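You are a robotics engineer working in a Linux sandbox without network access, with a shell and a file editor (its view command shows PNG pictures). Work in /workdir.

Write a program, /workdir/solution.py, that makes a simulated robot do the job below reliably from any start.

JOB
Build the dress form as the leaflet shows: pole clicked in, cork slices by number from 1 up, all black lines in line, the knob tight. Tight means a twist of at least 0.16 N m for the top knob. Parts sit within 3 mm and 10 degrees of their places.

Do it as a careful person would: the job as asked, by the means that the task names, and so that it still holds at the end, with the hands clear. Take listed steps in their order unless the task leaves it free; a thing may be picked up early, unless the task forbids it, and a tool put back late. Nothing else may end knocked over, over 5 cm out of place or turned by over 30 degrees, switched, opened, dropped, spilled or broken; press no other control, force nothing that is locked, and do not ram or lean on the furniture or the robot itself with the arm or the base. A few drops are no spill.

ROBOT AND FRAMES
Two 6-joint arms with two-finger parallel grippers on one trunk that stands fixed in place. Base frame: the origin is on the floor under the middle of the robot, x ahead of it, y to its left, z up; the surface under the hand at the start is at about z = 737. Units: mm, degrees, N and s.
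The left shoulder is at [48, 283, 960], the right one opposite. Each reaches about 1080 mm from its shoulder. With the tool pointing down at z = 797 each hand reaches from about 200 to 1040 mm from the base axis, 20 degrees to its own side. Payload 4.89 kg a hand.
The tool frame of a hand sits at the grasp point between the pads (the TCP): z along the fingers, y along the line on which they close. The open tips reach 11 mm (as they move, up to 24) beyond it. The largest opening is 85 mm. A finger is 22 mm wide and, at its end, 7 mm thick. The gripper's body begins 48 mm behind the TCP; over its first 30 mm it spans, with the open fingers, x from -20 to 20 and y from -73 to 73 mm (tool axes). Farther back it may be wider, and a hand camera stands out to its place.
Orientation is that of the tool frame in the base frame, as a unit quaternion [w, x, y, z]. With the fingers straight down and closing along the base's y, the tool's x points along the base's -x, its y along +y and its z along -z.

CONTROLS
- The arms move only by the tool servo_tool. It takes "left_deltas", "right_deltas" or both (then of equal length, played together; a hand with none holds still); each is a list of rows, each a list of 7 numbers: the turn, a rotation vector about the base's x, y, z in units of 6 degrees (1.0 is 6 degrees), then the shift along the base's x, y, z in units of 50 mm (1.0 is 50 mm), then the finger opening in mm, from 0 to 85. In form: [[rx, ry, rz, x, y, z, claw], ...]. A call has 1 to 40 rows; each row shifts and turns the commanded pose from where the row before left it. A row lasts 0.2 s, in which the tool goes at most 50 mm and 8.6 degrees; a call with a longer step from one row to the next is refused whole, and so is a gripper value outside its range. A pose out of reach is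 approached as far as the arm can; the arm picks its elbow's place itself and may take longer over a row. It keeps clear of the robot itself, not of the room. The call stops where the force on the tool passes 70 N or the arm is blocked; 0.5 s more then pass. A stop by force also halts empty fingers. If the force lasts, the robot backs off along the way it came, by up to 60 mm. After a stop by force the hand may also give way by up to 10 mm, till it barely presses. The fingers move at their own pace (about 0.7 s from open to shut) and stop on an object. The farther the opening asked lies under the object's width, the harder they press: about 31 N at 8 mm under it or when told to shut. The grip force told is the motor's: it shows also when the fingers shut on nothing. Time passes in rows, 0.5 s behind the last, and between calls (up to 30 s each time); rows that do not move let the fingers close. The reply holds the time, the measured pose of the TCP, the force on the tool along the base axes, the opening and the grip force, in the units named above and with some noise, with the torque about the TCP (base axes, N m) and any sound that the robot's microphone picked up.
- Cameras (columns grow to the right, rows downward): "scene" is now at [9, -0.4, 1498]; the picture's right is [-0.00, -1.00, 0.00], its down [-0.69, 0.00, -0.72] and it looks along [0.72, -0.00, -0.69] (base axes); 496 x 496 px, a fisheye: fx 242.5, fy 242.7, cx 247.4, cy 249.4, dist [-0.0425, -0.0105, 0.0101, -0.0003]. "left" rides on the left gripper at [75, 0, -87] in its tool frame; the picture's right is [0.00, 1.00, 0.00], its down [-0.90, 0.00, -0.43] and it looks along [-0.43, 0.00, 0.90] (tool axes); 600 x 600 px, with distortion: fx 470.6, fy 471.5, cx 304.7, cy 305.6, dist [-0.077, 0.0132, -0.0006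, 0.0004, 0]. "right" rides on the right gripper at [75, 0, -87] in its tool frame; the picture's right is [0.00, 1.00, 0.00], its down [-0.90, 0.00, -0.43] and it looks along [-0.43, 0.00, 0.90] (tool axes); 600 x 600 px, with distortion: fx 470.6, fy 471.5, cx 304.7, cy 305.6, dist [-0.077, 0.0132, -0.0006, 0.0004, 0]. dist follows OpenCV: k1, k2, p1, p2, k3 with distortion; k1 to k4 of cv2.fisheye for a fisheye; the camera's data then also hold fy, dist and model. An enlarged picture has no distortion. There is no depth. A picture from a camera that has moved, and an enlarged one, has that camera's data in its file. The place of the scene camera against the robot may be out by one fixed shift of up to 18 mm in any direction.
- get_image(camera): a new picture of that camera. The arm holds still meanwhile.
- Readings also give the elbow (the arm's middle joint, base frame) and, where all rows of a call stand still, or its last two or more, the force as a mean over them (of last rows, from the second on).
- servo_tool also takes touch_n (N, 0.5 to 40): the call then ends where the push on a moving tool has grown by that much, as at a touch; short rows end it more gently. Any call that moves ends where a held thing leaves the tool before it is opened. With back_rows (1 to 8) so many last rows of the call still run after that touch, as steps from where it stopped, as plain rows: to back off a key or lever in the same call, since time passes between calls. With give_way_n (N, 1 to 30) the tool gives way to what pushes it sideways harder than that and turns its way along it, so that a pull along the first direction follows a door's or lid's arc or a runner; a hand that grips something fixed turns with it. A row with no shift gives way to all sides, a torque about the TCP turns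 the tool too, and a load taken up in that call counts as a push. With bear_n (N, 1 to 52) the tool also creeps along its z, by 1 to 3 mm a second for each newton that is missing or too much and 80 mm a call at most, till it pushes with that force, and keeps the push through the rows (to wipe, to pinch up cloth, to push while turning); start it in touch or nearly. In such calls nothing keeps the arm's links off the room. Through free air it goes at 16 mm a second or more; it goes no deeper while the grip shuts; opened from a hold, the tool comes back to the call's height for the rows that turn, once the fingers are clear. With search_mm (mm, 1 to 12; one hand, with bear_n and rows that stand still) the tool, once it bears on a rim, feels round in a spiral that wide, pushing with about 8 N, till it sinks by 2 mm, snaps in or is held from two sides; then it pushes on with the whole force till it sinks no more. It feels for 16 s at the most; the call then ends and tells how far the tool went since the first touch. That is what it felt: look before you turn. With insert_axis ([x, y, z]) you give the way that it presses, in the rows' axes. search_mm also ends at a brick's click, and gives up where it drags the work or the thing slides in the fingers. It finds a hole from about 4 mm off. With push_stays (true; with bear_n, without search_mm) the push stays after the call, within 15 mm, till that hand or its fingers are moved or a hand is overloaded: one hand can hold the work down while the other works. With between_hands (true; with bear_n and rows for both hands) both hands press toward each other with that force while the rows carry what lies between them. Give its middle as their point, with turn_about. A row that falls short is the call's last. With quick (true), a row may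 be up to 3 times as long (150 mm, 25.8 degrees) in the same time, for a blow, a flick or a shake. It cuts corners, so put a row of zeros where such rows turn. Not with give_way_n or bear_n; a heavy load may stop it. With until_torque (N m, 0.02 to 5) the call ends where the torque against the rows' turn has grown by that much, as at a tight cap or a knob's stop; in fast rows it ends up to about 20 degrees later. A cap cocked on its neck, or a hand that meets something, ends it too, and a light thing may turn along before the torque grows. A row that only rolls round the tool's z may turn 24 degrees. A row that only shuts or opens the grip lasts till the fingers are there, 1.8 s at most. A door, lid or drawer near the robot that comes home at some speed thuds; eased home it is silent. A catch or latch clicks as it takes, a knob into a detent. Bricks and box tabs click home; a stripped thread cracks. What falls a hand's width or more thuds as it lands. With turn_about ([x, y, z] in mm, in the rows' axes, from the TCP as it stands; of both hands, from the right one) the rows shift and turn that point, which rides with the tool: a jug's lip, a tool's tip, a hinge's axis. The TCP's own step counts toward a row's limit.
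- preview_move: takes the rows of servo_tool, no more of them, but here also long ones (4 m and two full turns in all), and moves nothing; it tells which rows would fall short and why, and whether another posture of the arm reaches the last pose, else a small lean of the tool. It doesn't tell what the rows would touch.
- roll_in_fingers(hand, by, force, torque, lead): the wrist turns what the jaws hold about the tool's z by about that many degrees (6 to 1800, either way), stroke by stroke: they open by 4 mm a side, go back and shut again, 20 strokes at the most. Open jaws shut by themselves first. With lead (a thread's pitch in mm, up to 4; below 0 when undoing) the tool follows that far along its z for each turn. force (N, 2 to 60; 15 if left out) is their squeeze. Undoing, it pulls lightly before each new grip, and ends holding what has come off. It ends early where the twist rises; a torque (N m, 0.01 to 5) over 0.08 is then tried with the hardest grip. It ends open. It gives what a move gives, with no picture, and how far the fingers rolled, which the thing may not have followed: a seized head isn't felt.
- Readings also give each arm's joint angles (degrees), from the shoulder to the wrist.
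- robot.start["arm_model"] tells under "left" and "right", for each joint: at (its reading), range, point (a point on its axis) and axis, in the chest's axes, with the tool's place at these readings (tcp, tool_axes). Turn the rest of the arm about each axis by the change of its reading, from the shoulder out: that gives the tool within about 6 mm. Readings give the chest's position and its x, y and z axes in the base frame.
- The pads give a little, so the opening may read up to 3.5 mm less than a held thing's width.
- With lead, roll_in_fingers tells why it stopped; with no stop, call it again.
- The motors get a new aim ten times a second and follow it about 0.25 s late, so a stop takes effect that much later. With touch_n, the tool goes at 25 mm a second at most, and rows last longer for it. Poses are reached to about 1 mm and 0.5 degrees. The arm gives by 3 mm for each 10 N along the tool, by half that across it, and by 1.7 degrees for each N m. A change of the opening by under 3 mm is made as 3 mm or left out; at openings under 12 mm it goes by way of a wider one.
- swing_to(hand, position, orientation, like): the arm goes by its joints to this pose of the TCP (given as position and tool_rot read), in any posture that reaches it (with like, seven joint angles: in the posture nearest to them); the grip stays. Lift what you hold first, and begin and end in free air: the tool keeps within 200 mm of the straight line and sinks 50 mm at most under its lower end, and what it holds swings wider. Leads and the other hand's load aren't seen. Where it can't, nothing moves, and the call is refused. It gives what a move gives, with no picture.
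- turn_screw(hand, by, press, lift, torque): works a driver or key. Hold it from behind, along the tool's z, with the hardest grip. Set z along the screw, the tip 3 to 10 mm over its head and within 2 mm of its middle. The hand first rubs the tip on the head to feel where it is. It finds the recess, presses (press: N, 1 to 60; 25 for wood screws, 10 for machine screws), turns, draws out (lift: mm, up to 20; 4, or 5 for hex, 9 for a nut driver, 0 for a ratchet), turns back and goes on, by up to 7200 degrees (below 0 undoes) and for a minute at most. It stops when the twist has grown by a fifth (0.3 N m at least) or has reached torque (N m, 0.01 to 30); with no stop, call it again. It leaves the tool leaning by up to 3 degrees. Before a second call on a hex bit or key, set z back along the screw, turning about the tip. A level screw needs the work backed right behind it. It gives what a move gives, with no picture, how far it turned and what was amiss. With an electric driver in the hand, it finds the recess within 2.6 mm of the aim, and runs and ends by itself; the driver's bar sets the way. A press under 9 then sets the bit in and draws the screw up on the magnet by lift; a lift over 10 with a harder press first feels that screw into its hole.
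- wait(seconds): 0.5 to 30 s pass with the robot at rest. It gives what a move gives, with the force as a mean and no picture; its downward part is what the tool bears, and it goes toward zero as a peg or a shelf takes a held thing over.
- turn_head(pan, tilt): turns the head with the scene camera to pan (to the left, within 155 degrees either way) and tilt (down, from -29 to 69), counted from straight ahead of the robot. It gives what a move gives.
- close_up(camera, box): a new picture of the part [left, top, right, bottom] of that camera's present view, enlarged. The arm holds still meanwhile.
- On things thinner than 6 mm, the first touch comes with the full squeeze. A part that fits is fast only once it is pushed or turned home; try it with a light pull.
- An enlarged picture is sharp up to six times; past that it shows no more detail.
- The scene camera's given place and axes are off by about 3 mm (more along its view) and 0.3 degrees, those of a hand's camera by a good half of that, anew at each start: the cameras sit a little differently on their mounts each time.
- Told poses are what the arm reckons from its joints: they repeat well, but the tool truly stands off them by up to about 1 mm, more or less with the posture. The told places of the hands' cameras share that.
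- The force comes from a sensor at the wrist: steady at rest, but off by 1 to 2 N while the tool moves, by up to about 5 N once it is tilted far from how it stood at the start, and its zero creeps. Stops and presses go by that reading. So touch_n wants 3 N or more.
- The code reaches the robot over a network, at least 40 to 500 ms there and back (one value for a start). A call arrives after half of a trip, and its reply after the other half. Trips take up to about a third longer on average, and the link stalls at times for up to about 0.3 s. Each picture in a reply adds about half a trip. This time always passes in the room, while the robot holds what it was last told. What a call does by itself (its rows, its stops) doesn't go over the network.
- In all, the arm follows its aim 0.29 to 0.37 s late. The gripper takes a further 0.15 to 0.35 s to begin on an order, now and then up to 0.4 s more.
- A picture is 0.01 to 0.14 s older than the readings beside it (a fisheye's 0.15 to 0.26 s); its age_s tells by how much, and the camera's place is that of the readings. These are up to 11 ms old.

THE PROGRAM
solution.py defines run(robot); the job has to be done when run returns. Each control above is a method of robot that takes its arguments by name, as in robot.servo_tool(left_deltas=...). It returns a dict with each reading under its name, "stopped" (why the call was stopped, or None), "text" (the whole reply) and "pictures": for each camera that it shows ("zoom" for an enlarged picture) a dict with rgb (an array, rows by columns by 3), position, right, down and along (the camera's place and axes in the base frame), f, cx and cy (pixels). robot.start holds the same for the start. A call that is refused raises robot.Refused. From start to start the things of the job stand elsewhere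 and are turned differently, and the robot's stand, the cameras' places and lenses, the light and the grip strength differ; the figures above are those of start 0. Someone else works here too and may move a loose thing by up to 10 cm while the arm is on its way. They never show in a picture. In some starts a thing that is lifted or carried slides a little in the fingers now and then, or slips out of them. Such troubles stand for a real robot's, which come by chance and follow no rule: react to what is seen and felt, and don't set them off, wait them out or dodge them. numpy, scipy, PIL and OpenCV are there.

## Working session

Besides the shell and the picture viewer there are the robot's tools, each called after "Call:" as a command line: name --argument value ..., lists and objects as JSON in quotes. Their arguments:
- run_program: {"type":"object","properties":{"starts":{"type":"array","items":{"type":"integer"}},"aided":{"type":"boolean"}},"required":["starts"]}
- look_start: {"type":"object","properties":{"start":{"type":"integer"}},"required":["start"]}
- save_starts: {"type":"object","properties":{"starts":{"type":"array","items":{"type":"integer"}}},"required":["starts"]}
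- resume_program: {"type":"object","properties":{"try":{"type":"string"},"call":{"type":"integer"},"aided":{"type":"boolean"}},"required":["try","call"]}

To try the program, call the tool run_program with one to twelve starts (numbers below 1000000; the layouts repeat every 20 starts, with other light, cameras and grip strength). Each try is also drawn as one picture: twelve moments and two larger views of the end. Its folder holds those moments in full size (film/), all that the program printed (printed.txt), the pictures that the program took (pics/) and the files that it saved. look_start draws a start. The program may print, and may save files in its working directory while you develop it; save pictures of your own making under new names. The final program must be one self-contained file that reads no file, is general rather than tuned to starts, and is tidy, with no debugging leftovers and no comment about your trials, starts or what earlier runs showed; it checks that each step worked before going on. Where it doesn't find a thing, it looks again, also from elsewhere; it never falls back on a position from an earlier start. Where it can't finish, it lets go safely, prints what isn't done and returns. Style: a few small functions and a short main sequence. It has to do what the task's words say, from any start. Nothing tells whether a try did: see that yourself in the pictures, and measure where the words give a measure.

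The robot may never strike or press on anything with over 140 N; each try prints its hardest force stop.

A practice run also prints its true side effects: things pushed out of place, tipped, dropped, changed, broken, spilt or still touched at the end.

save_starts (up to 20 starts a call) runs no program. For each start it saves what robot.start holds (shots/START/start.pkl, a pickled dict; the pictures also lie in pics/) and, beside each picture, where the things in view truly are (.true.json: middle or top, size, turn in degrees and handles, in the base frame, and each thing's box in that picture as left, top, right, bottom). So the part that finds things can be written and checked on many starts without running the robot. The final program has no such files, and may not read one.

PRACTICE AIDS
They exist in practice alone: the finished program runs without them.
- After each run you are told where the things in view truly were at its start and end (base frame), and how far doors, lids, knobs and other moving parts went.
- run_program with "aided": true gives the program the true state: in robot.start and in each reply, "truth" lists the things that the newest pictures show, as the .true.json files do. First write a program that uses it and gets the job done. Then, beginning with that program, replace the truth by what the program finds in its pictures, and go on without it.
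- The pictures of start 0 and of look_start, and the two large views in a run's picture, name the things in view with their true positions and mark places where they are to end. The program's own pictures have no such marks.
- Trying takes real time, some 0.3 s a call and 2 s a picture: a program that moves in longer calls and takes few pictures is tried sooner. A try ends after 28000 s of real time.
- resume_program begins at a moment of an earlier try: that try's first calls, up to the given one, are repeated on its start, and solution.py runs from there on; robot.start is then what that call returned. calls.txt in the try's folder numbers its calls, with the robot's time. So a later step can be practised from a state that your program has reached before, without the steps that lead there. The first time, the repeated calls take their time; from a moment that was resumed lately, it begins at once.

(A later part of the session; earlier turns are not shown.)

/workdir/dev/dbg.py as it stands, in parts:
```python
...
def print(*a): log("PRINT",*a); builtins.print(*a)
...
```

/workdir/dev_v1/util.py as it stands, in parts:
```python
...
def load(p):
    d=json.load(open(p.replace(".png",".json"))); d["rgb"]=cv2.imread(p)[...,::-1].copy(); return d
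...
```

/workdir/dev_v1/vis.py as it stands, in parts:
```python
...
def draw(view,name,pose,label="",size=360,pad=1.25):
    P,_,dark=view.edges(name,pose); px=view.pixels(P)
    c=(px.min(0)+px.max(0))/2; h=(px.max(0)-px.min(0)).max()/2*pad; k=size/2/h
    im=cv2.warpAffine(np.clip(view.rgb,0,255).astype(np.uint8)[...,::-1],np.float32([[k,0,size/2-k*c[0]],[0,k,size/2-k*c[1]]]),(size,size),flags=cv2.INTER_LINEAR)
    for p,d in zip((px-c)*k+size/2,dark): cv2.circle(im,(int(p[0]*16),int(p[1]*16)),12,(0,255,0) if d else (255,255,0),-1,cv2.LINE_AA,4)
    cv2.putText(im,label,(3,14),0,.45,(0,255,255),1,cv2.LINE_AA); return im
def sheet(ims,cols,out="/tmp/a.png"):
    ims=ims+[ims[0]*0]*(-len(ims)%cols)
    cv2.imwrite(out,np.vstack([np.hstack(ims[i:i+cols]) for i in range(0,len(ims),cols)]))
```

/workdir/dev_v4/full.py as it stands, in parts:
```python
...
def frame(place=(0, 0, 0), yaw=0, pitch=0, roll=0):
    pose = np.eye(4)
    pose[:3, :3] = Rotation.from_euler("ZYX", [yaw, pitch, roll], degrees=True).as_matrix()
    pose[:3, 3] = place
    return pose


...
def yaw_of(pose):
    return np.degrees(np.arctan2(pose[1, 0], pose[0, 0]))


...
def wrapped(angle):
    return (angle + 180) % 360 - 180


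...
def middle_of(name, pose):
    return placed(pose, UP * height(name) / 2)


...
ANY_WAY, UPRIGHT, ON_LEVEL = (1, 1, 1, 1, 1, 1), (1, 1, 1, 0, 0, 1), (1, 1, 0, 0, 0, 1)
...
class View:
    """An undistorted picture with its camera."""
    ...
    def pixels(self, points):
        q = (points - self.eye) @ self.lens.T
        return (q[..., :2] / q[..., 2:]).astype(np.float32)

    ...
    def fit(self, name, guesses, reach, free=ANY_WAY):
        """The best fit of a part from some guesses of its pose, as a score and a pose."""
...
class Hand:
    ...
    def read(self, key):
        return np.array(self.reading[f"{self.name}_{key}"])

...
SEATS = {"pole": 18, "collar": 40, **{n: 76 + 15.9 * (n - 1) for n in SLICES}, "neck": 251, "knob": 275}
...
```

View /workdir/runs/023_start57/film.png

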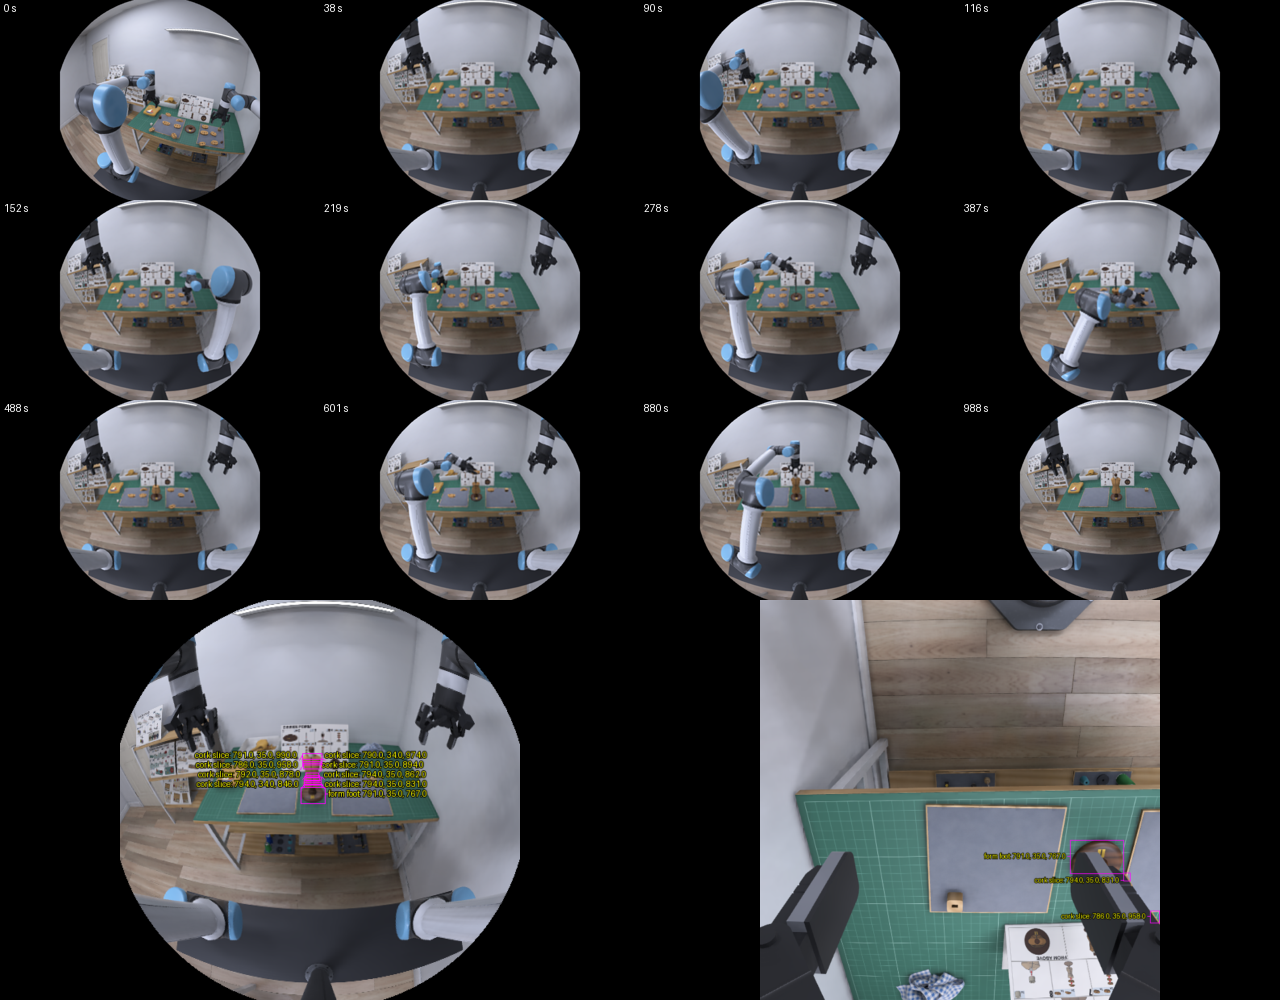

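```bash
cd /workdir; cp dev/full.py solution.py; awk 'length>105' solution.py; python3 -m pyflakes solution.py 2>&1 | head; grep -n "open(\|pickle\|truth\|import " solution.py; python3 - <<'E'
import ast,re
s=open('/workdir/solution.py').read(); t=ast.parse(s)
for n in ast.walk(t):
    if isinstance(n,(ast.FunctionDef,ast.ClassDef)) and len(re.findall(r'\b'+n.name+r'\b',s))<2: print("unused",n.name)
for n in t.body:
    if isinstance(n,ast.Assign):
        for x in ast.walk(n.targets[0]):
            if isinstance(x,ast.Name) and len(re.findall(r'\b'+x.id+r'\b',s))<2: print("unused",x.id)
print(sorted(((n.end_lineno-n.lineno+1,n.name) for n in ast.walk(t) if isinstance(n,ast.FunctionDef)),reverse=True)[:6])
E
```

```text
python3.13: No module named pyflakes
7:from collections import namedtuple
8:from contextlib import contextmanager, suppress
9:from functools import cache
10:from itertools import pairwise, product
12:import cv2
13:import numpy as np
14:from scipy.sparse.csgraph import dijkstra
15:from scipy.spatial import cKDTree
16:from scipy.spatial.transform import Rotation
unused run
[(28, 'refine'), (27, 'place_for_load'), (25, 'slide'), (25, 'nudge'), (23, 'take'), (23, 'screw_on')]
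```

Call:
run_program --starts '[1001,2002,3003,4005,5007,6008,7010,8011,9004,10006,11000,12009]'

```text
start 1001: the program ran to its end; ended at 962 s after 372 calls; force stops 0; side effects: none; picture: runs/024_start1001/film.png
truly, at the start (base frame, mm): form foot middle [612.0, -109.0, 766.0], turned -100.0 degrees; wooden collar middle [668.0, 252.0, 774.0], turned -61.0 degrees; cork slice middle [622.0, -264.0, 764.0], turned -87.0 degrees; cork slice middle [791.0, 241.0, 764.0], turned -22.0 degrees; cork slice middle [447.0, -378.0, 762.0], turned 27.0 degrees; cork slice middle [543.0, 52.0, 764.0], turned -39.0 degrees; cork slice middle [489.0, 202.0, 764.0], turned 172.0 degrees; cork slice middle [461.0, -241.0, 764.0], turned -34.0 degrees; cork slice middle [626.0, -381.0, 764.0], turned 170.0 degrees; cork slice middle [633.0, 51.0, 764.0], turned -90.0 degrees; cork slice middle [723.0, -271.0, 764.0], turned -83.0 degrees; cork slice middle [656.0, 157.0, 764.0], turned 17.0 degrees; cork slice middle [746.0, 45.0, 764.0], turned -87.0 degrees; neck piece middle [573.0, 363.0, 757.0], turned -145.0 degrees; flat pole middle [720.0, -460.0, 890.0], turned -93.0 degrees; top knob middle [565.0, -452.0, 767.0], turned -47.0 degrees
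truly, at the end (base frame, mm): form foot middle [612.0, -108.0, 766.0], turned -100.0 degrees; wooden collar middle [612.0, -108.0, 803.0], turned 80.0 degrees; cork slice middle [614.0, -109.0, 829.0], turned -100.0 degrees; cork slice middle [614.0, -109.0, 845.0], turned -100.0 degrees; cork slice middle [614.0, -109.0, 861.0], turned -100.0 degrees; cork slice middle [612.0, -108.0, 877.0], turned -99.0 degrees; cork slice middle [611.0, -108.0, 893.0], turned -100.0 degrees; cork slice middle [610.0, -109.0, 909.0], turned -100.0 degrees; cork slice middle [608.0, -108.0, 925.0], turned -100.0 degrees; cork slice middle [607.0, -107.0, 941.0], turned -100.0 degrees; cork slice middle [607.0, -107.0, 957.0], turned -100.0 degrees; cork slice middle [610.0, -108.0, 973.0], turned -100.0 degrees; cork slice middle [612.0, -109.0, 989.0], turned -100.0 degrees; neck piece middle [611.0, -108.0, 1008.0], turned 80.0 degrees; flat pole middle [612.0, -108.0, 898.0], turned -100.0 degrees; top knob middle [612.0, -108.0, 1033.0], turned -174.0 degrees

start 2002: the program ran to its end; ended at 1130 s after 417 calls; force stops 0; side effects: none; picture: runs/024_start2002/film.png
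truly, at the start (base frame, mm): form foot middle [684.0, 19.0, 768.0], turned -102.0 degrees; wooden collar middle [793.0, 407.0, 776.0], turned -101.0 degrees; cork slice middle [701.0, -136.0, 766.0], turned -88.0 degrees; cork slice middle [838.0, 303.0, 766.0], turned -102.0 degrees; cork slice middle [548.0, -240.0, 766.0], turned -49.0 degrees; cork slice middle [612.0, 186.0, 766.0], turned -84.0 degrees; cork slice middle [588.0, 427.0, 766.0], turned -18.0 degrees; cork slice middle [575.0, -111.0, 766.0], turned -170.0 degrees; cork slice middle [671.0, -269.0, 766.0], turned 81.0 degrees; cork slice middle [714.0, 179.0, 766.0], turned -91.0 degrees; cork slice middle [801.0, -144.0, 766.0], turned -84.0 degrees; cork slice middle [634.0, 302.0, 766.0], turned -86.0 degrees; cork slice middle [827.0, 172.0, 766.0], turned -88.0 degrees; neck piece middle [657.0, 491.0, 759.0], turned 62.0 degrees; flat pole middle [796.0, -333.0, 892.0], turned -94.0 degrees; top knob middle [628.0, -358.0, 769.0], turned -94.0 degrees
truly, at the end (base frame, mm): form foot middle [684.0, 19.0, 768.0], turned -102.0 degrees; wooden collar middle [684.0, 19.0, 806.0], turned 78.0 degrees; cork slice middle [687.0, 18.0, 832.0], turned -102.0 degrees; cork slice middle [687.0, 18.0, 847.0], turned -102.0 degrees; cork slice middle [686.0, 18.0, 863.0], turned -102.0 degrees; cork slice middle [685.0, 18.0, 879.0], turned -102.0 degrees; cork slice middle [684.0, 19.0, 895.0], turned -102.0 degrees; cork slice middle [683.0, 19.0, 911.0], turned -102.0 degrees; cork slice middle [681.0, 19.0, 927.0], turned -102.0 degrees; cork slice middle [679.0, 20.0, 943.0], turned -102.0 degrees; cork slice middle [680.0, 19.0, 959.0], turned -102.0 degrees; cork slice middle [682.0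, 19.0, 975.0], turned -102.0 degrees; cork slice middle [684.0, 19.0, 991.0], turned -102.0 degrees; neck piece middle [684.0, 19.0, 1010.0], turned -102.0 degrees; flat pole middle [684.0, 19.0, 900.0], turned -102.0 degrees; top knob middle [684.0, 19.0, 1035.0], turned -103.0 degrees
Trouble with slice 9: it slipped out of the fingers.

start 3003: the program ran to its end; ended at 967 s after 381 calls; force stops 0; side effects: none; picture: runs/024_start3003/film.png
truly, at the start (base frame, mm): form foot middle [794.0, -80.0, 754.0], turned -96.0 degrees; wooden collar middle [816.0, 385.0, 752.0], turned 18.0 degrees; cork slice middle [770.0, -243.0, 752.0], turned -87.0 degrees; cork slice middle [911.0, 282.0, 752.0], turned 58.0 degrees; cork slice middle [610.0, -361.0, 752.0], turned -10.0 degrees; cork slice middle [620.0, 49.0, 752.0], turned -39.0 degrees; cork slice middle [629.0, 279.0, 752.0], turned 99.0 degrees; cork slice middle [638.0, -212.0, 752.0], turned 63.0 degrees; cork slice middle [712.0, -384.0, 752.0], turned 100.0 degrees; cork slice middle [765.0, 73.0, 752.0], turned -90.0 degrees; cork slice middle [871.0, -250.0, 752.0], turned -83.0 degrees; cork slice middle [775.0, 205.0, 752.0], turned -98.0 degrees; cork slice middle [878.0, 67.0, 752.0], turned -87.0 degrees; neck piece middle [671.0, 349.0, 745.0], turned 90.0 degrees; flat pole middle [868.0, -439.0, 878.0], turned -93.0 degrees; slice board middle [775.0, 168.0, 739.0], turned -93.0 degrees
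truly, at the end (base frame, mm): form foot middle [794.0, -80.0, 754.0], turned -96.0 degrees; wooden collar middle [794.0, -80.0, 792.0], turned 84.0 degrees; cork slice middle [796.0, -80.0, 817.0], turned -95.0 degrees; cork slice middle [797.0, -80.0, 833.0], turned -96.0 degrees; cork slice middle [797.0, -81.0, 849.0], turned -96.0 degrees; cork slice middle [795.0, -80.0, 865.0], turned -95.0 degrees; cork slice middle [793.0, -80.0, 881.0], turned -95.0 degrees; cork slice middle [790.0, -80.0, 929.0], turned -96.0 degrees; cork slice middle [790.0, -80.0, 945.0], turned -95.0 degrees; cork slice middle [792.0, -80.0, 961.0], turned -96.0 degrees; cork slice middle [795.0, -80.0, 977.0], turned -96.0 degrees; neck piece middle [794.0, -81.0, 996.0], turned -95.0 degrees; flat pole middle [794.0, -80.0, 886.0], turned -95.0 degrees; top knob middle [794.0, -80.0, 1021.0], turned 26.0 degrees
Trouble with slice 11: it slipped out of the fingers.

start 4005: the program ran to its end; ended at 939 s after 382 calls; force stops 0; side effects: none; picture: runs/024_start4005/film.png
truly, at the start (base frame, mm): form foot middle [769.0, 48.0, 755.0], turned -85.0 degrees; wooden collar middle [721.0, 497.0, 753.0], turned 121.0 degrees; cork slice middle [781.0, -101.0, 753.0], turned -83.0 degrees; cork slice middle [883.0, 410.0, 753.0], turned 45.0 degrees; cork slice middle [628.0, -250.0, 753.0], turned 88.0 degrees; cork slice middle [625.0, 171.0, 753.0], turned -94.0 degrees; cork slice middle [629.0, 274.0, 753.0], turned 10.0 degrees; cork slice middle [631.0, -91.0, 753.0], turned -24.0 degrees; cork slice middle [778.0, -217.0, 753.0], turned -137.0 degrees; cork slice middle [756.0, 214.0, 753.0], turned -87.0 degrees; cork slice middle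 [882.0, -101.0, 753.0], turned -79.0 degrees; cork slice middle [758.0, 346.0, 753.0], turned -95.0 degrees; cork slice middle [869.0, 215.0, 753.0], turned -84.0 degrees; neck piece middle [794.0, 469.0, 756.0], turned -136.0 degrees; flat pole middle [891.0, -290.0, 879.0], turned -89.0 degrees; top knob middle [696.0, -265.0, 756.0], turned -118.0 degrees
truly, at the end (base frame, mm): form foot middle [769.0, 48.0, 755.0], turned -85.0 degrees; wooden collar middle [769.0, 48.0, 793.0], turned -84.0 degrees; cork slice middle [771.0, 48.0, 818.0], turned -85.0 degrees; cork slice middle [771.0, 48.0, 834.0], turned -85.0 degrees; cork slice middle [771.0, 48.0, 850.0], turned -85.0 degrees; cork slice middle [769.0, 47.0, 866.0], turned -85.0 degrees; cork slice middle [768.0, 48.0, 882.0], turned -85.0 degrees; cork slice middle [767.0, 47.0, 898.0], turned -85.0 degrees; cork slice middle [765.0, 48.0, 914.0], turned -85.0 degrees; cork slice middle [764.0, 48.0, 930.0], turned -85.0 degrees; cork slice middle [764.0, 47.0, 946.0], turned -85.0 degrees; cork slice middle [767.0, 47.0, 962.0], turned -84.0 degrees; cork slice middle [769.0, 48.0, 978.0], turned -85.0 degrees; neck piece middle [769.0, 48.0, 997.0], turned 96.0 degrees; flat pole middle [769.0, 48.0, 887.0], turned -85.0 degrees; top knob middle [769.0, 48.0, 1022.0], turned 158.0 degrees
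Trouble with slice 1: slice 1 is not where it was expected.

start 5007: the program ran to its end; ended at 927 s after 351 calls; force stops 0; side effects: none; picture: runs/024_start5007/film.png
truly, at the start (base frame, mm): form foot middle [801.0, -68.0, 770.0], turned -99.0 degrees; wooden collar middle [670.0, 340.0, 778.0], turned 28.0 degrees; cork slice middle [762.0, -228.0, 768.0], turned -88.0 degrees; cork slice middle [928.0, 283.0, 768.0], turned -27.0 degrees; cork slice middle [581.0, -338.0, 766.0], turned -47.0 degrees; cork slice middle [665.0, 60.0, 768.0], turned 167.0 degrees; cork slice middle [673.0, 208.0, 768.0], turned -66.0 degrees; cork slice middle [650.0, -221.0, 768.0], turned -88.0 degrees; cork slice middle [745.0, -378.0, 768.0], turned -64.0 degrees; cork slice middle [776.0, 87.0, 768.0], turned -91.0 degrees; cork slice middle [863.0, -236.0, 768.0], turned -84.0 degrees; cork slice middle [789.0, 206.0, 768.0], turned 172.0 degrees; cork slice middle [889.0, 79.0, 768.0], turned -88.0 degrees; neck piece middle [747.0, 270.0, 771.0], turned 95.0 degrees; flat pole middle [857.0, -426.0, 894.0], turned -94.0 degrees; top knob middle [689.0, -450.0, 771.0], turned -94.0 degrees
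truly, at the end (base frame, mm): form foot middle [801.0, -68.0, 770.0], turned -99.0 degrees; wooden collar middle [800.0, -68.0, 807.0], turned -99.0 degrees; cork slice middle [803.0, -67.0, 833.0], turned -99.0 degrees; cork slice middle [803.0, -68.0, 849.0], turned -99.0 degrees; cork slice middle [802.0, -68.0, 865.0], turned -99.0 degrees; cork slice middle [802.0, -67.0, 881.0], turned -99.0 degrees; cork slice middle [800.0, -67.0, 897.0], turned -99.0 degrees; cork slice middle [796.0, -66.0, 945.0], turned -99.0 degrees; cork slice middle [796.0, -67.0, 961.0], turned -99.0 degrees; cork slice middle [799.0, -67.0, 977.0], turned -100.0 degrees; cork slice middle [801.0, -68.0, 993.0], turned -99.0 degrees; neck piece middle [801.0, -68.0, 1012.0], turned 82.0 degrees; flat pole middle [801.0, -68.0, 902.0], turned -99.0 degrees; top knob middle [801.0, -68.0, 1037.0], turned -95.0 degrees
Trouble with slice 4: slice 4 is not where it was expected.

start 6008: the program ran to its end; ended at 1045 s after 394 calls; force stops 0; side effects: none; picture: runs/024_start6008/film.png
truly, at the start (base frame, mm): form foot middle [732.0, -103.0, 759.0], turned -100.0 degrees; wooden collar middle [741.0, 366.0, 757.0], turned -33.0 degrees; cork slice middle [718.0, -244.0, 757.0], turned -35.0 degrees; cork slice middle [913.0, 235.0, 757.0], turned -84.0 degrees; cork slice middle [543.0, -332.0, 754.0], turned -82.0 degrees; cork slice middle [622.0, 1.0, 757.0], turned 89.0 degrees; cork slice middle [611.0, 206.0, 757.0], turned 55.0 degrees; cork slice middle [582.0, -211.0, 757.0], turned 103.0 degrees; cork slice middle [724.0, -426.0, 757.0], turned 68.0 degrees; cork slice middle [748.0, 48.0, 757.0], turned -93.0 degrees; cork slice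 middle [824.0, -277.0, 757.0], turned -86.0 degrees; cork slice middle [730.0, 172.0, 757.0], turned 9.0 degrees; cork slice middle [861.0, 37.0, 757.0], turned -90.0 degrees; neck piece middle [714.0, 338.0, 752.0], turned 1.0 degrees; flat pole middle [813.0, -466.0, 883.0], turned -96.0 degrees; top knob middle [644.0, -486.0, 761.0], turned -96.0 degrees
truly, at the end (base frame, mm): form foot middle [732.0, -102.0, 759.0], turned -100.0 degrees; wooden collar middle [732.0, -103.0, 797.0], turned 80.0 degrees; cork slice middle [734.0, -103.0, 823.0], turned -100.0 degrees; cork slice middle [734.0, -103.0, 839.0], turned -100.0 degrees; cork slice middle [734.0, -103.0, 854.0], turned -100.0 degrees; cork slice middle [732.0, -103.0, 870.0], turned -100.0 degrees; cork slice middle [731.0, -102.0, 886.0], turned -101.0 degrees; cork slice middle [727.0, -102.0, 934.0], turned -101.0 degrees; cork slice middle [727.0, -102.0, 950.0], turned -100.0 degrees; cork slice middle [730.0, -102.0, 966.0], turned -100.0 degrees; cork slice middle [732.0, -103.0, 982.0], turned -100.0 degrees; neck piece middle [732.0, -102.0, 1001.0], turned -100.0 degrees; flat pole middle [732.0, -102.0, 891.0], turned -101.0 degrees; top knob middle [732.0, -102.0, 1026.0], turned -106.0 degrees
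Trouble with slice 2: slice 2 is not where it was expected.

start 7010: the program ran to its end; ended at 1091 s after 382 calls; force stops 0; side effects: none; picture: runs/024_start7010/film.png
truly, at the start (base frame, mm): form foot middle [580.0, -63.0, 766.0], turned -12.0 degrees; wooden collar middle [537.0, 409.0, 764.0], turned 83.0 degrees; cork slice middle [622.0, -218.0, 764.0], turned -83.0 degrees; cork slice middle [750.0, 295.0, 764.0], turned 127.0 degrees; cork slice middle [481.0, -380.0, 764.0], turned -126.0 degrees; cork slice middle [474.0, 64.0, 764.0], turned -88.0 degrees; cork slice middle [442.0, 200.0, 762.0], turned -71.0 degrees; cork slice middle [533.0, -208.0, 764.0], turned -48.0 degrees; cork slice middle [639.0, -337.0, 764.0], turned -57.0 degrees; cork slice middle [607.0, 97.0, 764.0], turned -86.0 degrees; cork slice middle [723.0, -217.0, 764.0], turned -79.0 degrees; cork slice middle [578.0, 231.0, 764.0], turned -81.0 degrees; cork slice middle [720.0, 100.0, 764.0], turned -83.0 degrees; neck piece middle [620.0, 379.0, 757.0], turned -10.0 degrees; flat pole middle [735.0, -406.0, 890.0], turned -89.0 degrees; top knob middle [587.0, -448.0, 768.0], turned -22.0 degrees
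truly, at the end (base frame, mm): form foot middle [580.0, -63.0, 766.0], turned -12.0 degrees; wooden collar middle [580.0, -62.0, 804.0], turned -12.0 degrees; cork slice middle [580.0, -60.0, 830.0], turned -12.0 degrees; cork slice middle [581.0, -60.0, 846.0], turned -12.0 degrees; cork slice middle [580.0, -60.0, 862.0], turned -12.0 degrees; cork slice middle [580.0, -62.0, 878.0], turned -12.0 degrees; cork slice middle [580.0, -63.0, 893.0], turned -12.0 degrees; cork slice middle [580.0, -64.0, 909.0], turned -12.0 degrees; cork slice middle [580.0, -66.0, 925.0], turned -12.0 degrees; cork slice middle [579.0, -67.0, 941.0], turned -13.0 degrees; cork slice middle [579.0, -67.0, 957.0], turned -13.0 degrees; cork slice middle [580.0, -65.0, 973.0], turned -12.0 degrees; cork slice middle [580.0, -63.0, 989.0], turned -12.0 degrees; neck piece middle [580.0, -63.0, 1008.0], turned 169.0 degrees; flat pole middle [580.0, -63.0, 898.0], turned -12.0 degrees; top knob middle [580.0, -63.0, 1033.0], turned -33.0 degrees

start 8011: the program ran to its end; ended at 987 s after 368 calls; force stops 0; side effects: none; picture: runs/024_start8011/film.png
truly, at the start (base frame, mm): form foot middle [665.0, 69.0, 767.0], turned -93.0 degrees; wooden collar middle [602.0, 474.0, 775.0], turned 3.0 degrees; cork slice middle [688.0, -85.0, 765.0], turned -80.0 degrees; cork slice middle [835.0, 407.0, 762.0], turned -41.0 degrees; cork slice middle [588.0, -223.0, 765.0], turned -83.0 degrees; cork slice middle [569.0, 191.0, 765.0], turned -171.0 degrees; cork slice middle [543.0, 303.0, 765.0], turned -26.0 degrees; cork slice middle [525.0, -48.0, 765.0], turned -68.0 degrees; cork slice middle [738.0, -236.0, 765.0], turned 54.0 degrees; cork slice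 middle [675.0, 211.0, 765.0], turned -40.0 degrees; cork slice middle [789.0, -80.0, 765.0], turned -76.0 degrees; cork slice middle [646.0, 369.0, 765.0], turned -127.0 degrees; cork slice middle [774.0, 237.0, 765.0], turned -80.0 degrees; neck piece middle [558.0, 522.0, 758.0], turned -118.0 degrees; flat pole middle [808.0, -268.0, 891.0], turned -86.0 degrees; top knob middle [653.0, -267.0, 769.0], turned -65.0 degrees
truly, at the end (base frame, mm): form foot middle [665.0, 69.0, 767.0], turned -93.0 degrees; wooden collar middle [665.0, 69.0, 805.0], turned 87.0 degrees; cork slice middle [668.0, 69.0, 831.0], turned -93.0 degrees; cork slice middle [668.0, 69.0, 847.0], turned -94.0 degrees; cork slice middle [668.0, 69.0, 863.0], turned -93.0 degrees; cork slice middle [666.0, 69.0, 879.0], turned -92.0 degrees; cork slice middle [665.0, 70.0, 894.0], turned -93.0 degrees; cork slice middle [664.0, 69.0, 910.0], turned -93.0 degrees; cork slice middle [661.0, 69.0, 926.0], turned -93.0 degrees; cork slice middle [661.0, 70.0, 942.0], turned -93.0 degrees; cork slice middle [660.0, 70.0, 958.0], turned -94.0 degrees; cork slice middle [663.0, 70.0, 974.0], turned -93.0 degrees; cork slice middle [665.0, 69.0, 990.0], turned -93.0 degrees; neck piece middle [665.0, 69.0, 1009.0], turned 87.0 degrees; flat pole middle [665.0, 69.0, 899.0], turned -93.0 degrees; top knob middle [665.0, 69.0, 1034.0], turned -68.0 degrees

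start 9004: the program ran to its end; ended at 946 s after 396 calls; force stops 0; side effects: none; picture: runs/024_start9004/film.png
truly, at the start (base frame, mm): form foot middle [767.0, -7.0, 760.0], turned -89.0 degrees; wooden collar middle [651.0, 431.0, 758.0], turned 120.0 degrees; cork slice middle [809.0, -154.0, 758.0], turned -80.0 degrees; cork slice middle [884.0, 301.0, 758.0], turned -94.0 degrees; cork slice middle [647.0, -270.0, 756.0], turned -79.0 degrees; cork slice middle [616.0, 134.0, 756.0], turned -107.0 degrees; cork slice middle [629.0, 314.0, 758.0], turned -177.0 degrees; cork slice middle [658.0, -146.0, 758.0], turned 125.0 degrees; cork slice middle [846.0, -247.0, 758.0], turned 177.0 degrees; cork slice middle [765.0, 150.0, 758.0], turned -116.0 degrees; cork slice middle [910.0, -147.0, 758.0], turned -76.0 degrees; cork slice middle [772.0, 293.0, 758.0], turned -91.0 degrees; cork slice middle [892.0, 169.0, 758.0], turned -80.0 degrees; neck piece middle [647.0, 380.0, 761.0], turned 4.0 degrees; flat pole middle [932.0, -335.0, 884.0], turned -86.0 degrees; top knob middle [768.0, -383.0, 762.0], turned -86.0 degrees
truly, at the end (base frame, mm): form foot middle [767.0, -7.0, 760.0], turned -89.0 degrees; wooden collar middle [767.0, -8.0, 798.0], turned 91.0 degrees; cork slice middle [769.0, -7.0, 824.0], turned -89.0 degrees; cork slice middle [769.0, -8.0, 840.0], turned -89.0 degrees; cork slice middle [769.0, -7.0, 856.0], turned -89.0 degrees; cork slice middle [768.0, -7.0, 872.0], turned -89.0 degrees; cork slice middle [766.0, -7.0, 888.0], turned -89.0 degrees; cork slice middle [765.0, -7.0, 904.0], turned -89.0 degrees; cork slice middle [763.0, -7.0, 920.0], turned -89.0 degrees; cork slice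 middle [762.0, -7.0, 935.0], turned -89.0 degrees; cork slice middle [762.0, -7.0, 951.0], turned -89.0 degrees; cork slice middle [765.0, -8.0, 967.0], turned -89.0 degrees; cork slice middle [767.0, -8.0, 983.0], turned -89.0 degrees; neck piece middle [766.0, -8.0, 1002.0], turned 91.0 degrees; flat pole middle [767.0, -7.0, 893.0], turned -89.0 degrees; top knob middle [767.0, -7.0, 1027.0], turned -78.0 degrees
Trouble with slice 4: the fingers missed slice 4.
Trouble with the knob: the knob is not where it was expected.

start 10006: the program ran to its end; ended at 936 s after 376 calls; force stops 0; side effects: none; picture: runs/024_start10006/film.png
truly, at the start (base frame, mm): form foot middle [765.0, 9.0, 764.0], turned -91.0 degrees; wooden collar middle [827.0, 410.0, 772.0], turned -24.0 degrees; cork slice middle [733.0, -143.0, 762.0], turned -90.0 degrees; cork slice middle [936.0, 366.0, 762.0], turned 32.0 degrees; cork slice middle [574.0, -261.0, 762.0], turned 44.0 degrees; cork slice middle [653.0, 166.0, 762.0], turned 26.0 degrees; cork slice middle [674.0, 280.0, 762.0], turned -50.0 degrees; cork slice middle [622.0, -133.0, 762.0], turned -90.0 degrees; cork slice middle [715.0, -274.0, 762.0], turned -104.0 degrees; cork slice middle [757.0, 171.0, 762.0], turned -93.0 degrees; cork slice middle [834.0, -154.0, 762.0], turned -86.0 degrees; cork slice middle [773.0, 303.0, 762.0], turned -101.0 degrees; cork slice middle [870.0, 160.0, 762.0], turned -90.0 degrees; neck piece middle [809.0, 463.0, 755.0], turned 81.0 degrees; flat pole middle [823.0, -344.0, 888.0], turned -96.0 degrees; top knob middle [661.0, -344.0, 765.0], turned 21.0 degrees
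truly, at the end (base frame, mm): form foot middle [765.0, 9.0, 764.0], turned -91.0 degrees; wooden collar middle [765.0, 8.0, 801.0], turned -90.0 degrees; cork slice middle [767.0, 8.0, 827.0], turned -91.0 degrees; cork slice middle [767.0, 8.0, 843.0], turned -91.0 degrees; cork slice middle [767.0, 9.0, 859.0], turned -90.0 degrees; cork slice middle [766.0, 9.0, 875.0], turned -91.0 degrees; cork slice middle [764.0, 9.0, 891.0], turned -90.0 degrees; cork slice middle [763.0, 8.0, 907.0], turned -91.0 degrees; cork slice middle [761.0, 9.0, 923.0], turned -91.0 degrees; cork slice middle [759.0, 9.0, 939.0], turned -91.0 degrees; cork slice middle [759.0, 8.0, 955.0], turned -91.0 degrees; cork slice middle [762.0, 8.0, 971.0], turned -91.0 degrees; cork slice middle [765.0, 8.0, 987.0], turned -91.0 degrees; neck piece middle [764.0, 8.0, 1006.0], turned -91.0 degrees; flat pole middle [765.0, 9.0, 896.0], turned -91.0 degrees; top knob middle [765.0, 9.0, 1031.0], turned 27.0 degrees
Trouble with the collar: the collar is not where it was expected.
Trouble with slice 1: it slipped out of the fingers.

start 11000: the program ran to its end; ended at 1143 s after 562 calls; force stops 0; side effects: none; picture: runs/024_start11000/film.png
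truly, at the start (base frame, mm): form foot middle [753.0, -29.0, 760.0], turned -82.0 degrees; wooden collar middle [685.0, 342.0, 768.0], turned -61.0 degrees; cork slice middle [732.0, -191.0, 758.0], turned -82.0 degrees; cork slice middle [823.0, 260.0, 758.0], turned -96.0 degrees; cork slice middle [569.0, -346.0, 757.0], turned 132.0 degrees; cork slice middle [564.0, 75.0, 758.0], turned -148.0 degrees; cork slice middle [568.0, 318.0, 758.0], turned 106.0 degrees; cork slice middle [621.0, -149.0, 758.0], turned -62.0 degrees; cork slice middle [731.0, -323.0, 758.0], turned -96.0 degrees; cork slice middle [682.0, 109.0, 758.0], turned 162.0 degrees; cork slice middle [832.0, -188.0, 758.0], turned -78.0 degrees; cork slice middle [692.0, 258.0, 758.0], turned 25.0 degrees; cork slice middle [825.0, 129.0, 758.0], turned -82.0 degrees; neck piece middle [695.0, 442.0, 751.0], turned -31.0 degrees; flat pole middle [847.0, -377.0, 884.0], turned -88.0 degrees; top knob middle [683.0, -419.0, 762.0], turned -88.0 degrees
truly, at the end (base frame, mm): form foot middle [753.0, -29.0, 760.0], turned -82.0 degrees; wooden collar middle [753.0, -30.0, 798.0], turned 98.0 degrees; cork slice middle [756.0, -29.0, 824.0], turned -83.0 degrees; cork slice middle [755.0, -29.0, 840.0], turned -83.0 degrees; cork slice middle [755.0, -29.0, 855.0], turned -82.0 degrees; cork slice middle [754.0, -30.0, 871.0], turned -82.0 degrees; cork slice middle [752.0, -29.0, 887.0], turned -82.0 degrees; cork slice middle [748.0, -30.0, 935.0], turned -82.0 degrees; cork slice middle [748.0, -30.0, 951.0], turned -81.0 degrees; cork slice middle [751.0, -30.0, 967.0], turned -82.0 degrees; cork slice middle [753.0, -29.0, 983.0], turned -82.0 degrees; neck piece middle [753.0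, -30.0, 1002.0], turned -82.0 degrees; top knob middle [1169.0, -316.0, 753.0], turned 169.0 degrees
Trouble with slice 1: it slipped out of the fingers.
Trouble with the knob: it slipped out of the fingers.
Stopped because the knob is nowhere to be seen. Not on the form: the knob.

start 12009: the program ran to its end; ended at 1045 s after 391 calls; force stops 0; side effects: none; picture: runs/024_start12009/film.png
truly, at the start (base frame, mm): form foot middle [670.0, 45.0, 758.0], turned -96.0 degrees; wooden collar middle [785.0, 416.0, 766.0], turned 171.0 degrees; cork slice middle [636.0, -116.0, 756.0], turned -90.0 degrees; cork slice middle [846.0, 370.0, 755.0], turned -97.0 degrees; cork slice middle [483.0, -199.0, 756.0], turned 68.0 degrees; cork slice middle [537.0, 168.0, 756.0], turned -140.0 degrees; cork slice middle [540.0, 398.0, 756.0], turned 32.0 degrees; cork slice middle [462.0, -91.0, 753.0], turned -22.0 degrees; cork slice middle [590.0, -267.0, 756.0], turned -148.0 degrees; cork slice middle [660.0, 199.0, 756.0], turned -93.0 degrees; cork slice middle [736.0, -127.0, 756.0], turned -86.0 degrees; cork slice middle [690.0, 321.0, 756.0], turned 176.0 degrees; cork slice middle [773.0, 188.0, 756.0], turned -90.0 degrees; neck piece middle [703.0, 388.0, 759.0], turned -141.0 degrees; flat pole middle [725.0, -316.0, 882.0], turned -96.0 degrees; top knob middle [556.0, -335.0, 760.0], turned -96.0 degrees
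truly, at the end (base frame, mm): form foot middle [670.0, 45.0, 758.0], turned -96.0 degrees; wooden collar middle [671.0, 45.0, 796.0], turned 84.0 degrees; cork slice middle [673.0, 45.0, 822.0], turned -96.0 degrees; cork slice middle [673.0, 44.0, 837.0], turned -96.0 degrees; cork slice middle [673.0, 44.0, 853.0], turned -96.0 degrees; cork slice middle [671.0, 45.0, 869.0], turned -96.0 degrees; cork slice middle [670.0, 45.0, 885.0], turned -96.0 degrees; cork slice middle [669.0, 45.0, 901.0], turned -96.0 degrees; cork slice middle [667.0, 45.0, 917.0], turned -95.0 degrees; cork slice middle [666.0, 45.0, 933.0], turned -96.0 degrees; cork slice middle [666.0, 45.0, 949.0], turned -95.0 degrees; cork slice middle [668.0, 45.0, 965.0], turned -95.0 degrees; cork slice middle [671.0, 45.0, 981.0], turned -96.0 degrees; neck piece middle [671.0, 45.0, 1000.0], turned 85.0 degrees; flat pole middle [670.0, 45.0, 890.0], turned -96.0 degrees; top knob middle [670.0, 45.0, 1025.0], turned -105.0 degrees
```

```bash
cd /workdir; cmp solution.py dev/full.py && echo same; for s in 3003 5007 6008 11000; do echo $s; ls runs/024_start$s runs/024_start$s/film | tr '\n' ' '; echo; ls runs/024_start$s/pics | grep -c png; ls runs/024_start$s/pics | grep png | tail -4 | tr '\n' ' '; echo; done; tail -12 runs/024_start3003/calls.txt | cut -c1-170; cat dev/show.py
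```

```text
same
3003
runs/024_start3003: calls.txt film film.png pics printed.txt solution.py  runs/024_start3003/film: 00_0s.png 01_42s.png 02_95s.png 03_124s.png 04_162s.png 05_210s.png 06_282s.png 07_368s.png 08_465s.png 09_583s.png 10_763s.png 11_967s.png 
97
403_zoom.png 407_zoom.png 413_zoom.png 414_zoom.png 
5007
runs/024_start5007: calls.txt film film.png pics printed.txt solution.py  runs/024_start5007/film: 00_0s.png 01_29s.png 02_87s.png 03_115s.png 04_148s.png 05_196s.png 06_267s.png 07_333s.png 08_419s.png 09_525s.png 10_697s.png 11_927s.png 
88
374_zoom.png 378_zoom.png 384_zoom.png 385_zoom.png 
6008
runs/024_start6008: calls.txt film film.png pics printed.txt solution.py  runs/024_start6008/film: 00_0s.png 01_35s.png 02_97s.png 03_130s.png 04_167s.png 05_237s.png 06_296s.png 07_421s.png 08_523s.png 09_649s.png 10_942s.png 11_1045s.png 
103
422_zoom.png 424_zoom.png 430_zoom.png 431_zoom.png 
11000
runs/024_start11000: calls.txt film film.png pics printed.txt solution.py  runs/024_start11000/film: 00_0s.png 01_55s.png 02_86s.png 03_129s.png 04_195s.png 05_282s.png 06_354s.png 07_504s.png 08_699s.png 09_912s.png 10_1014s.png 11_1143s.png 
180
606_zoom.png 609_zoom.png 611_zoom.png 614_zoom.png 
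370 777.1 s close_up
371 777.3 s close_up
372 778.5 s servo_tool
373 779.7 s servo_tool
374 780.9 s servo_tool
375 782.3 s servo_tool
376 849.3 s roll_in_fingers
377 914.5 s roll_in_fingers
378 960.4 s roll_in_fingers
379 961.8 s servo_tool
380 963.0 s servo_tool
381 966.6 s servo_tool
#!/usr/bin/env python3
# show.py run_start:call ...   draws the logged fits on their pictures
import sys,glob,pickle; sys.path[:0]=["/workdir/dev","/workdir"]
from full import *; from vis import *; from util import load
def fits(d):
    f=open(d+"/fits.pkl","rb"); R=[]
    while True:
        try: R.append(pickle.load(f))
        except EOFError: return R
def pic(d,n):
    calls=[l for l in open(d+"/calls.txt").read().split("\n") if l.strip()]
    k=sum("close_up" in l for l in calls if l.split()[0].rstrip(":.").isdigit() and int(l.split()[0].rstrip(":."))<=n)
    return load(sorted(glob.glob(d+"/pics/*_zoom.png"),key=lambda s:int(s.split("/")[-1].split("_")[0]))[k-1])
def view(d,n):
    p=pic(d,n); F=[r for r in fits(d) if r[0]==n]
    return View(p,F[0][5]-p["position"] if F else 0),F
if __name__=="__main__":
    ims=[]
    for a in sys.argv[1:]:
        r,ns=a.split(":"); r,s=r.split("_"); d=f"/workdir/runs/{r}_start{s}"
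        for n in ns.split(","):
            v,F=view(d,int(n))
            if F: f=max(F,key=lambda f:f[3]); ims.append(draw(v,f[2],f[4],f"{s}:{n} {f[1]} {f[2]} {f[3]:.2f}",350))
            else: ims.append(cv2.resize(np.uint8(v.rgb[...,::-1]),(350,350),interpolation=cv2.INTER_AREA))
    sheet(ims,min(4,len(ims)))
```

View /workdir/runs/024_start11000/film.png

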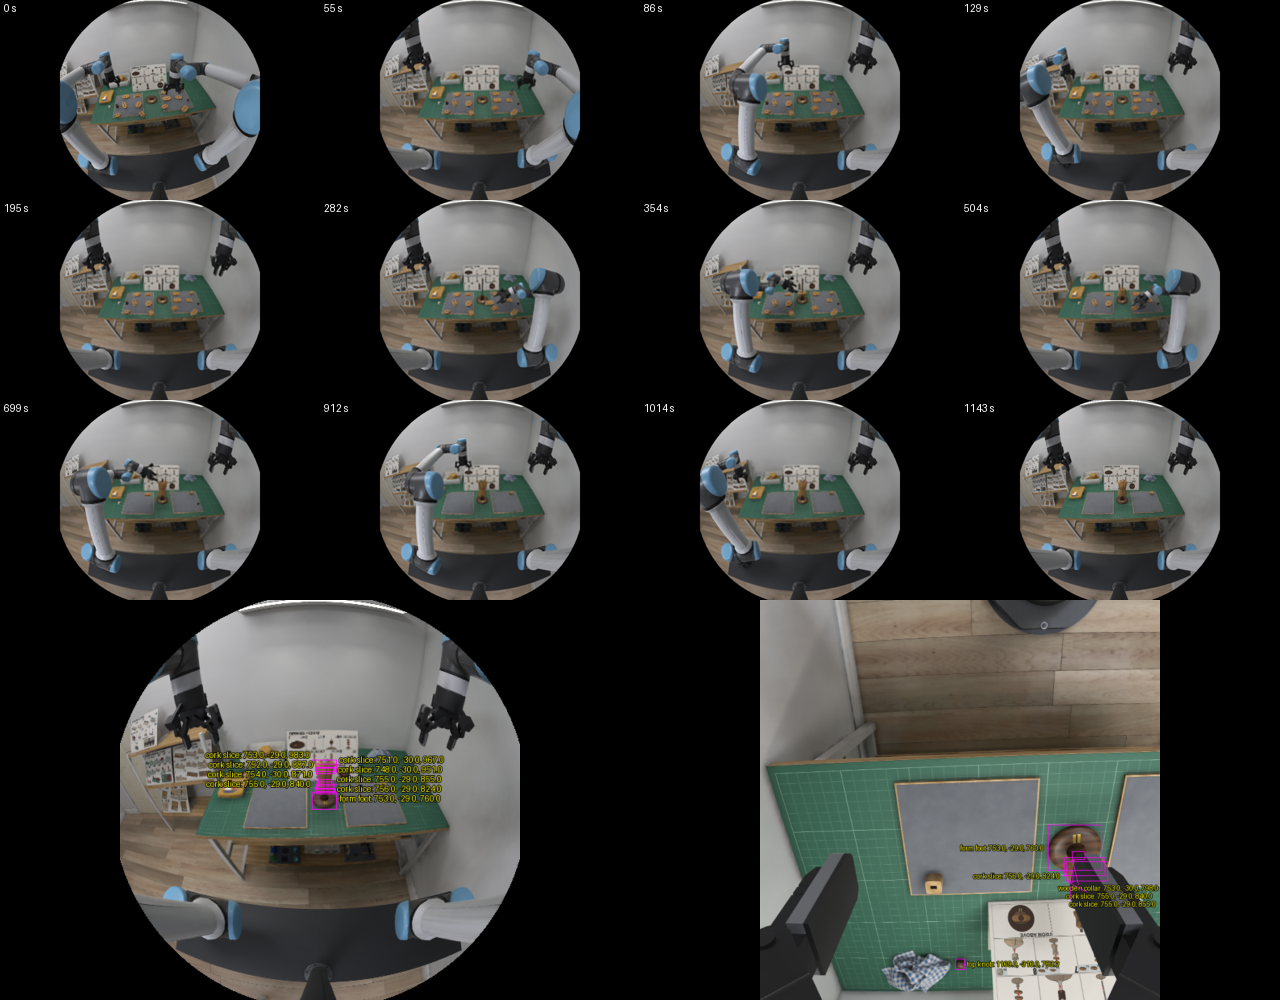

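```bash
cd /workdir; cat > dev/waist.py <<'E'
import sys,glob; sys.path[:0]=["/workdir/dev","/workdir"]
from full import *; from vis import *; from util import load
import warnings; warnings.simplefilter("ignore")
ims=[]
for d,(x,y,z,yaw) in eval(sys.argv[1]).items():
    P=[(f,load(f)) for f in sorted(glob.glob(f"runs/{d}/pics/*_zoom.png"))]
    for n in (6,7):
        seat=frame((x,y,z-20+SEATS[n]),yaw); m=middle_of(n,seat); R=[]
        for f,p in P:
            if np.linalg.norm(m-p["position"])<260:
                v=View(p); u=v.pixels(m)/len(v.rgb)
                if abs(u-.5).max()<.2: R.append((*v.fit(n,[seat],5,UPRIGHT),f,v))
        s,pose,f,v=max(R,key=score_of); flip=v.fit(n,[seat@frame(yaw=180)],5,UPRIGHT)[0]
        print(d,n,f[-12:],"score %.2f (turned round %.2f)"%(s,flip),"off",(pose-seat)[:3,3].round(1),"yaw %.1f"%wrapped(yaw_of(pose)-yaw))
        ims.append(draw(v,n,pose,f"{d} {n}",300))
sheet(ims,min(len(ims),4))
E
python3 dev/waist.py '{"024_start3003":(794,-80,754,-96),"024_start5007":(801,-68,770,-99),"024_start6008":(732,-102,759,-100)}'
```

```text
024_start3003 6 281_zoom.png score 0.73 (turned round 0.37) off [-0.9 -0.9  3. ] yaw 0.4
024_start3003 7 298_zoom.png score 0.76 (turned round 0.36) off [-1.1 -0.6  3.5] yaw 0.7
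024_start5007 6 267_zoom.png score 0.70 (turned round 0.35) off [-3.5  0.8  2. ] yaw 0.0
024_start5007 7 285_zoom.png score 0.73 (turned round 0.30) off [ 2.1 -1.4 -1.4] yaw 0.1
024_start6008 6 297_zoom.png score 0.68 (turned round 0.30) off [-0.3  0.1  0.4] yaw -0.4
024_start6008 7 314_zoom.png score 0.75 (turned round 0.31) off [-0.6 -0.   0.9] yaw -0.3
```

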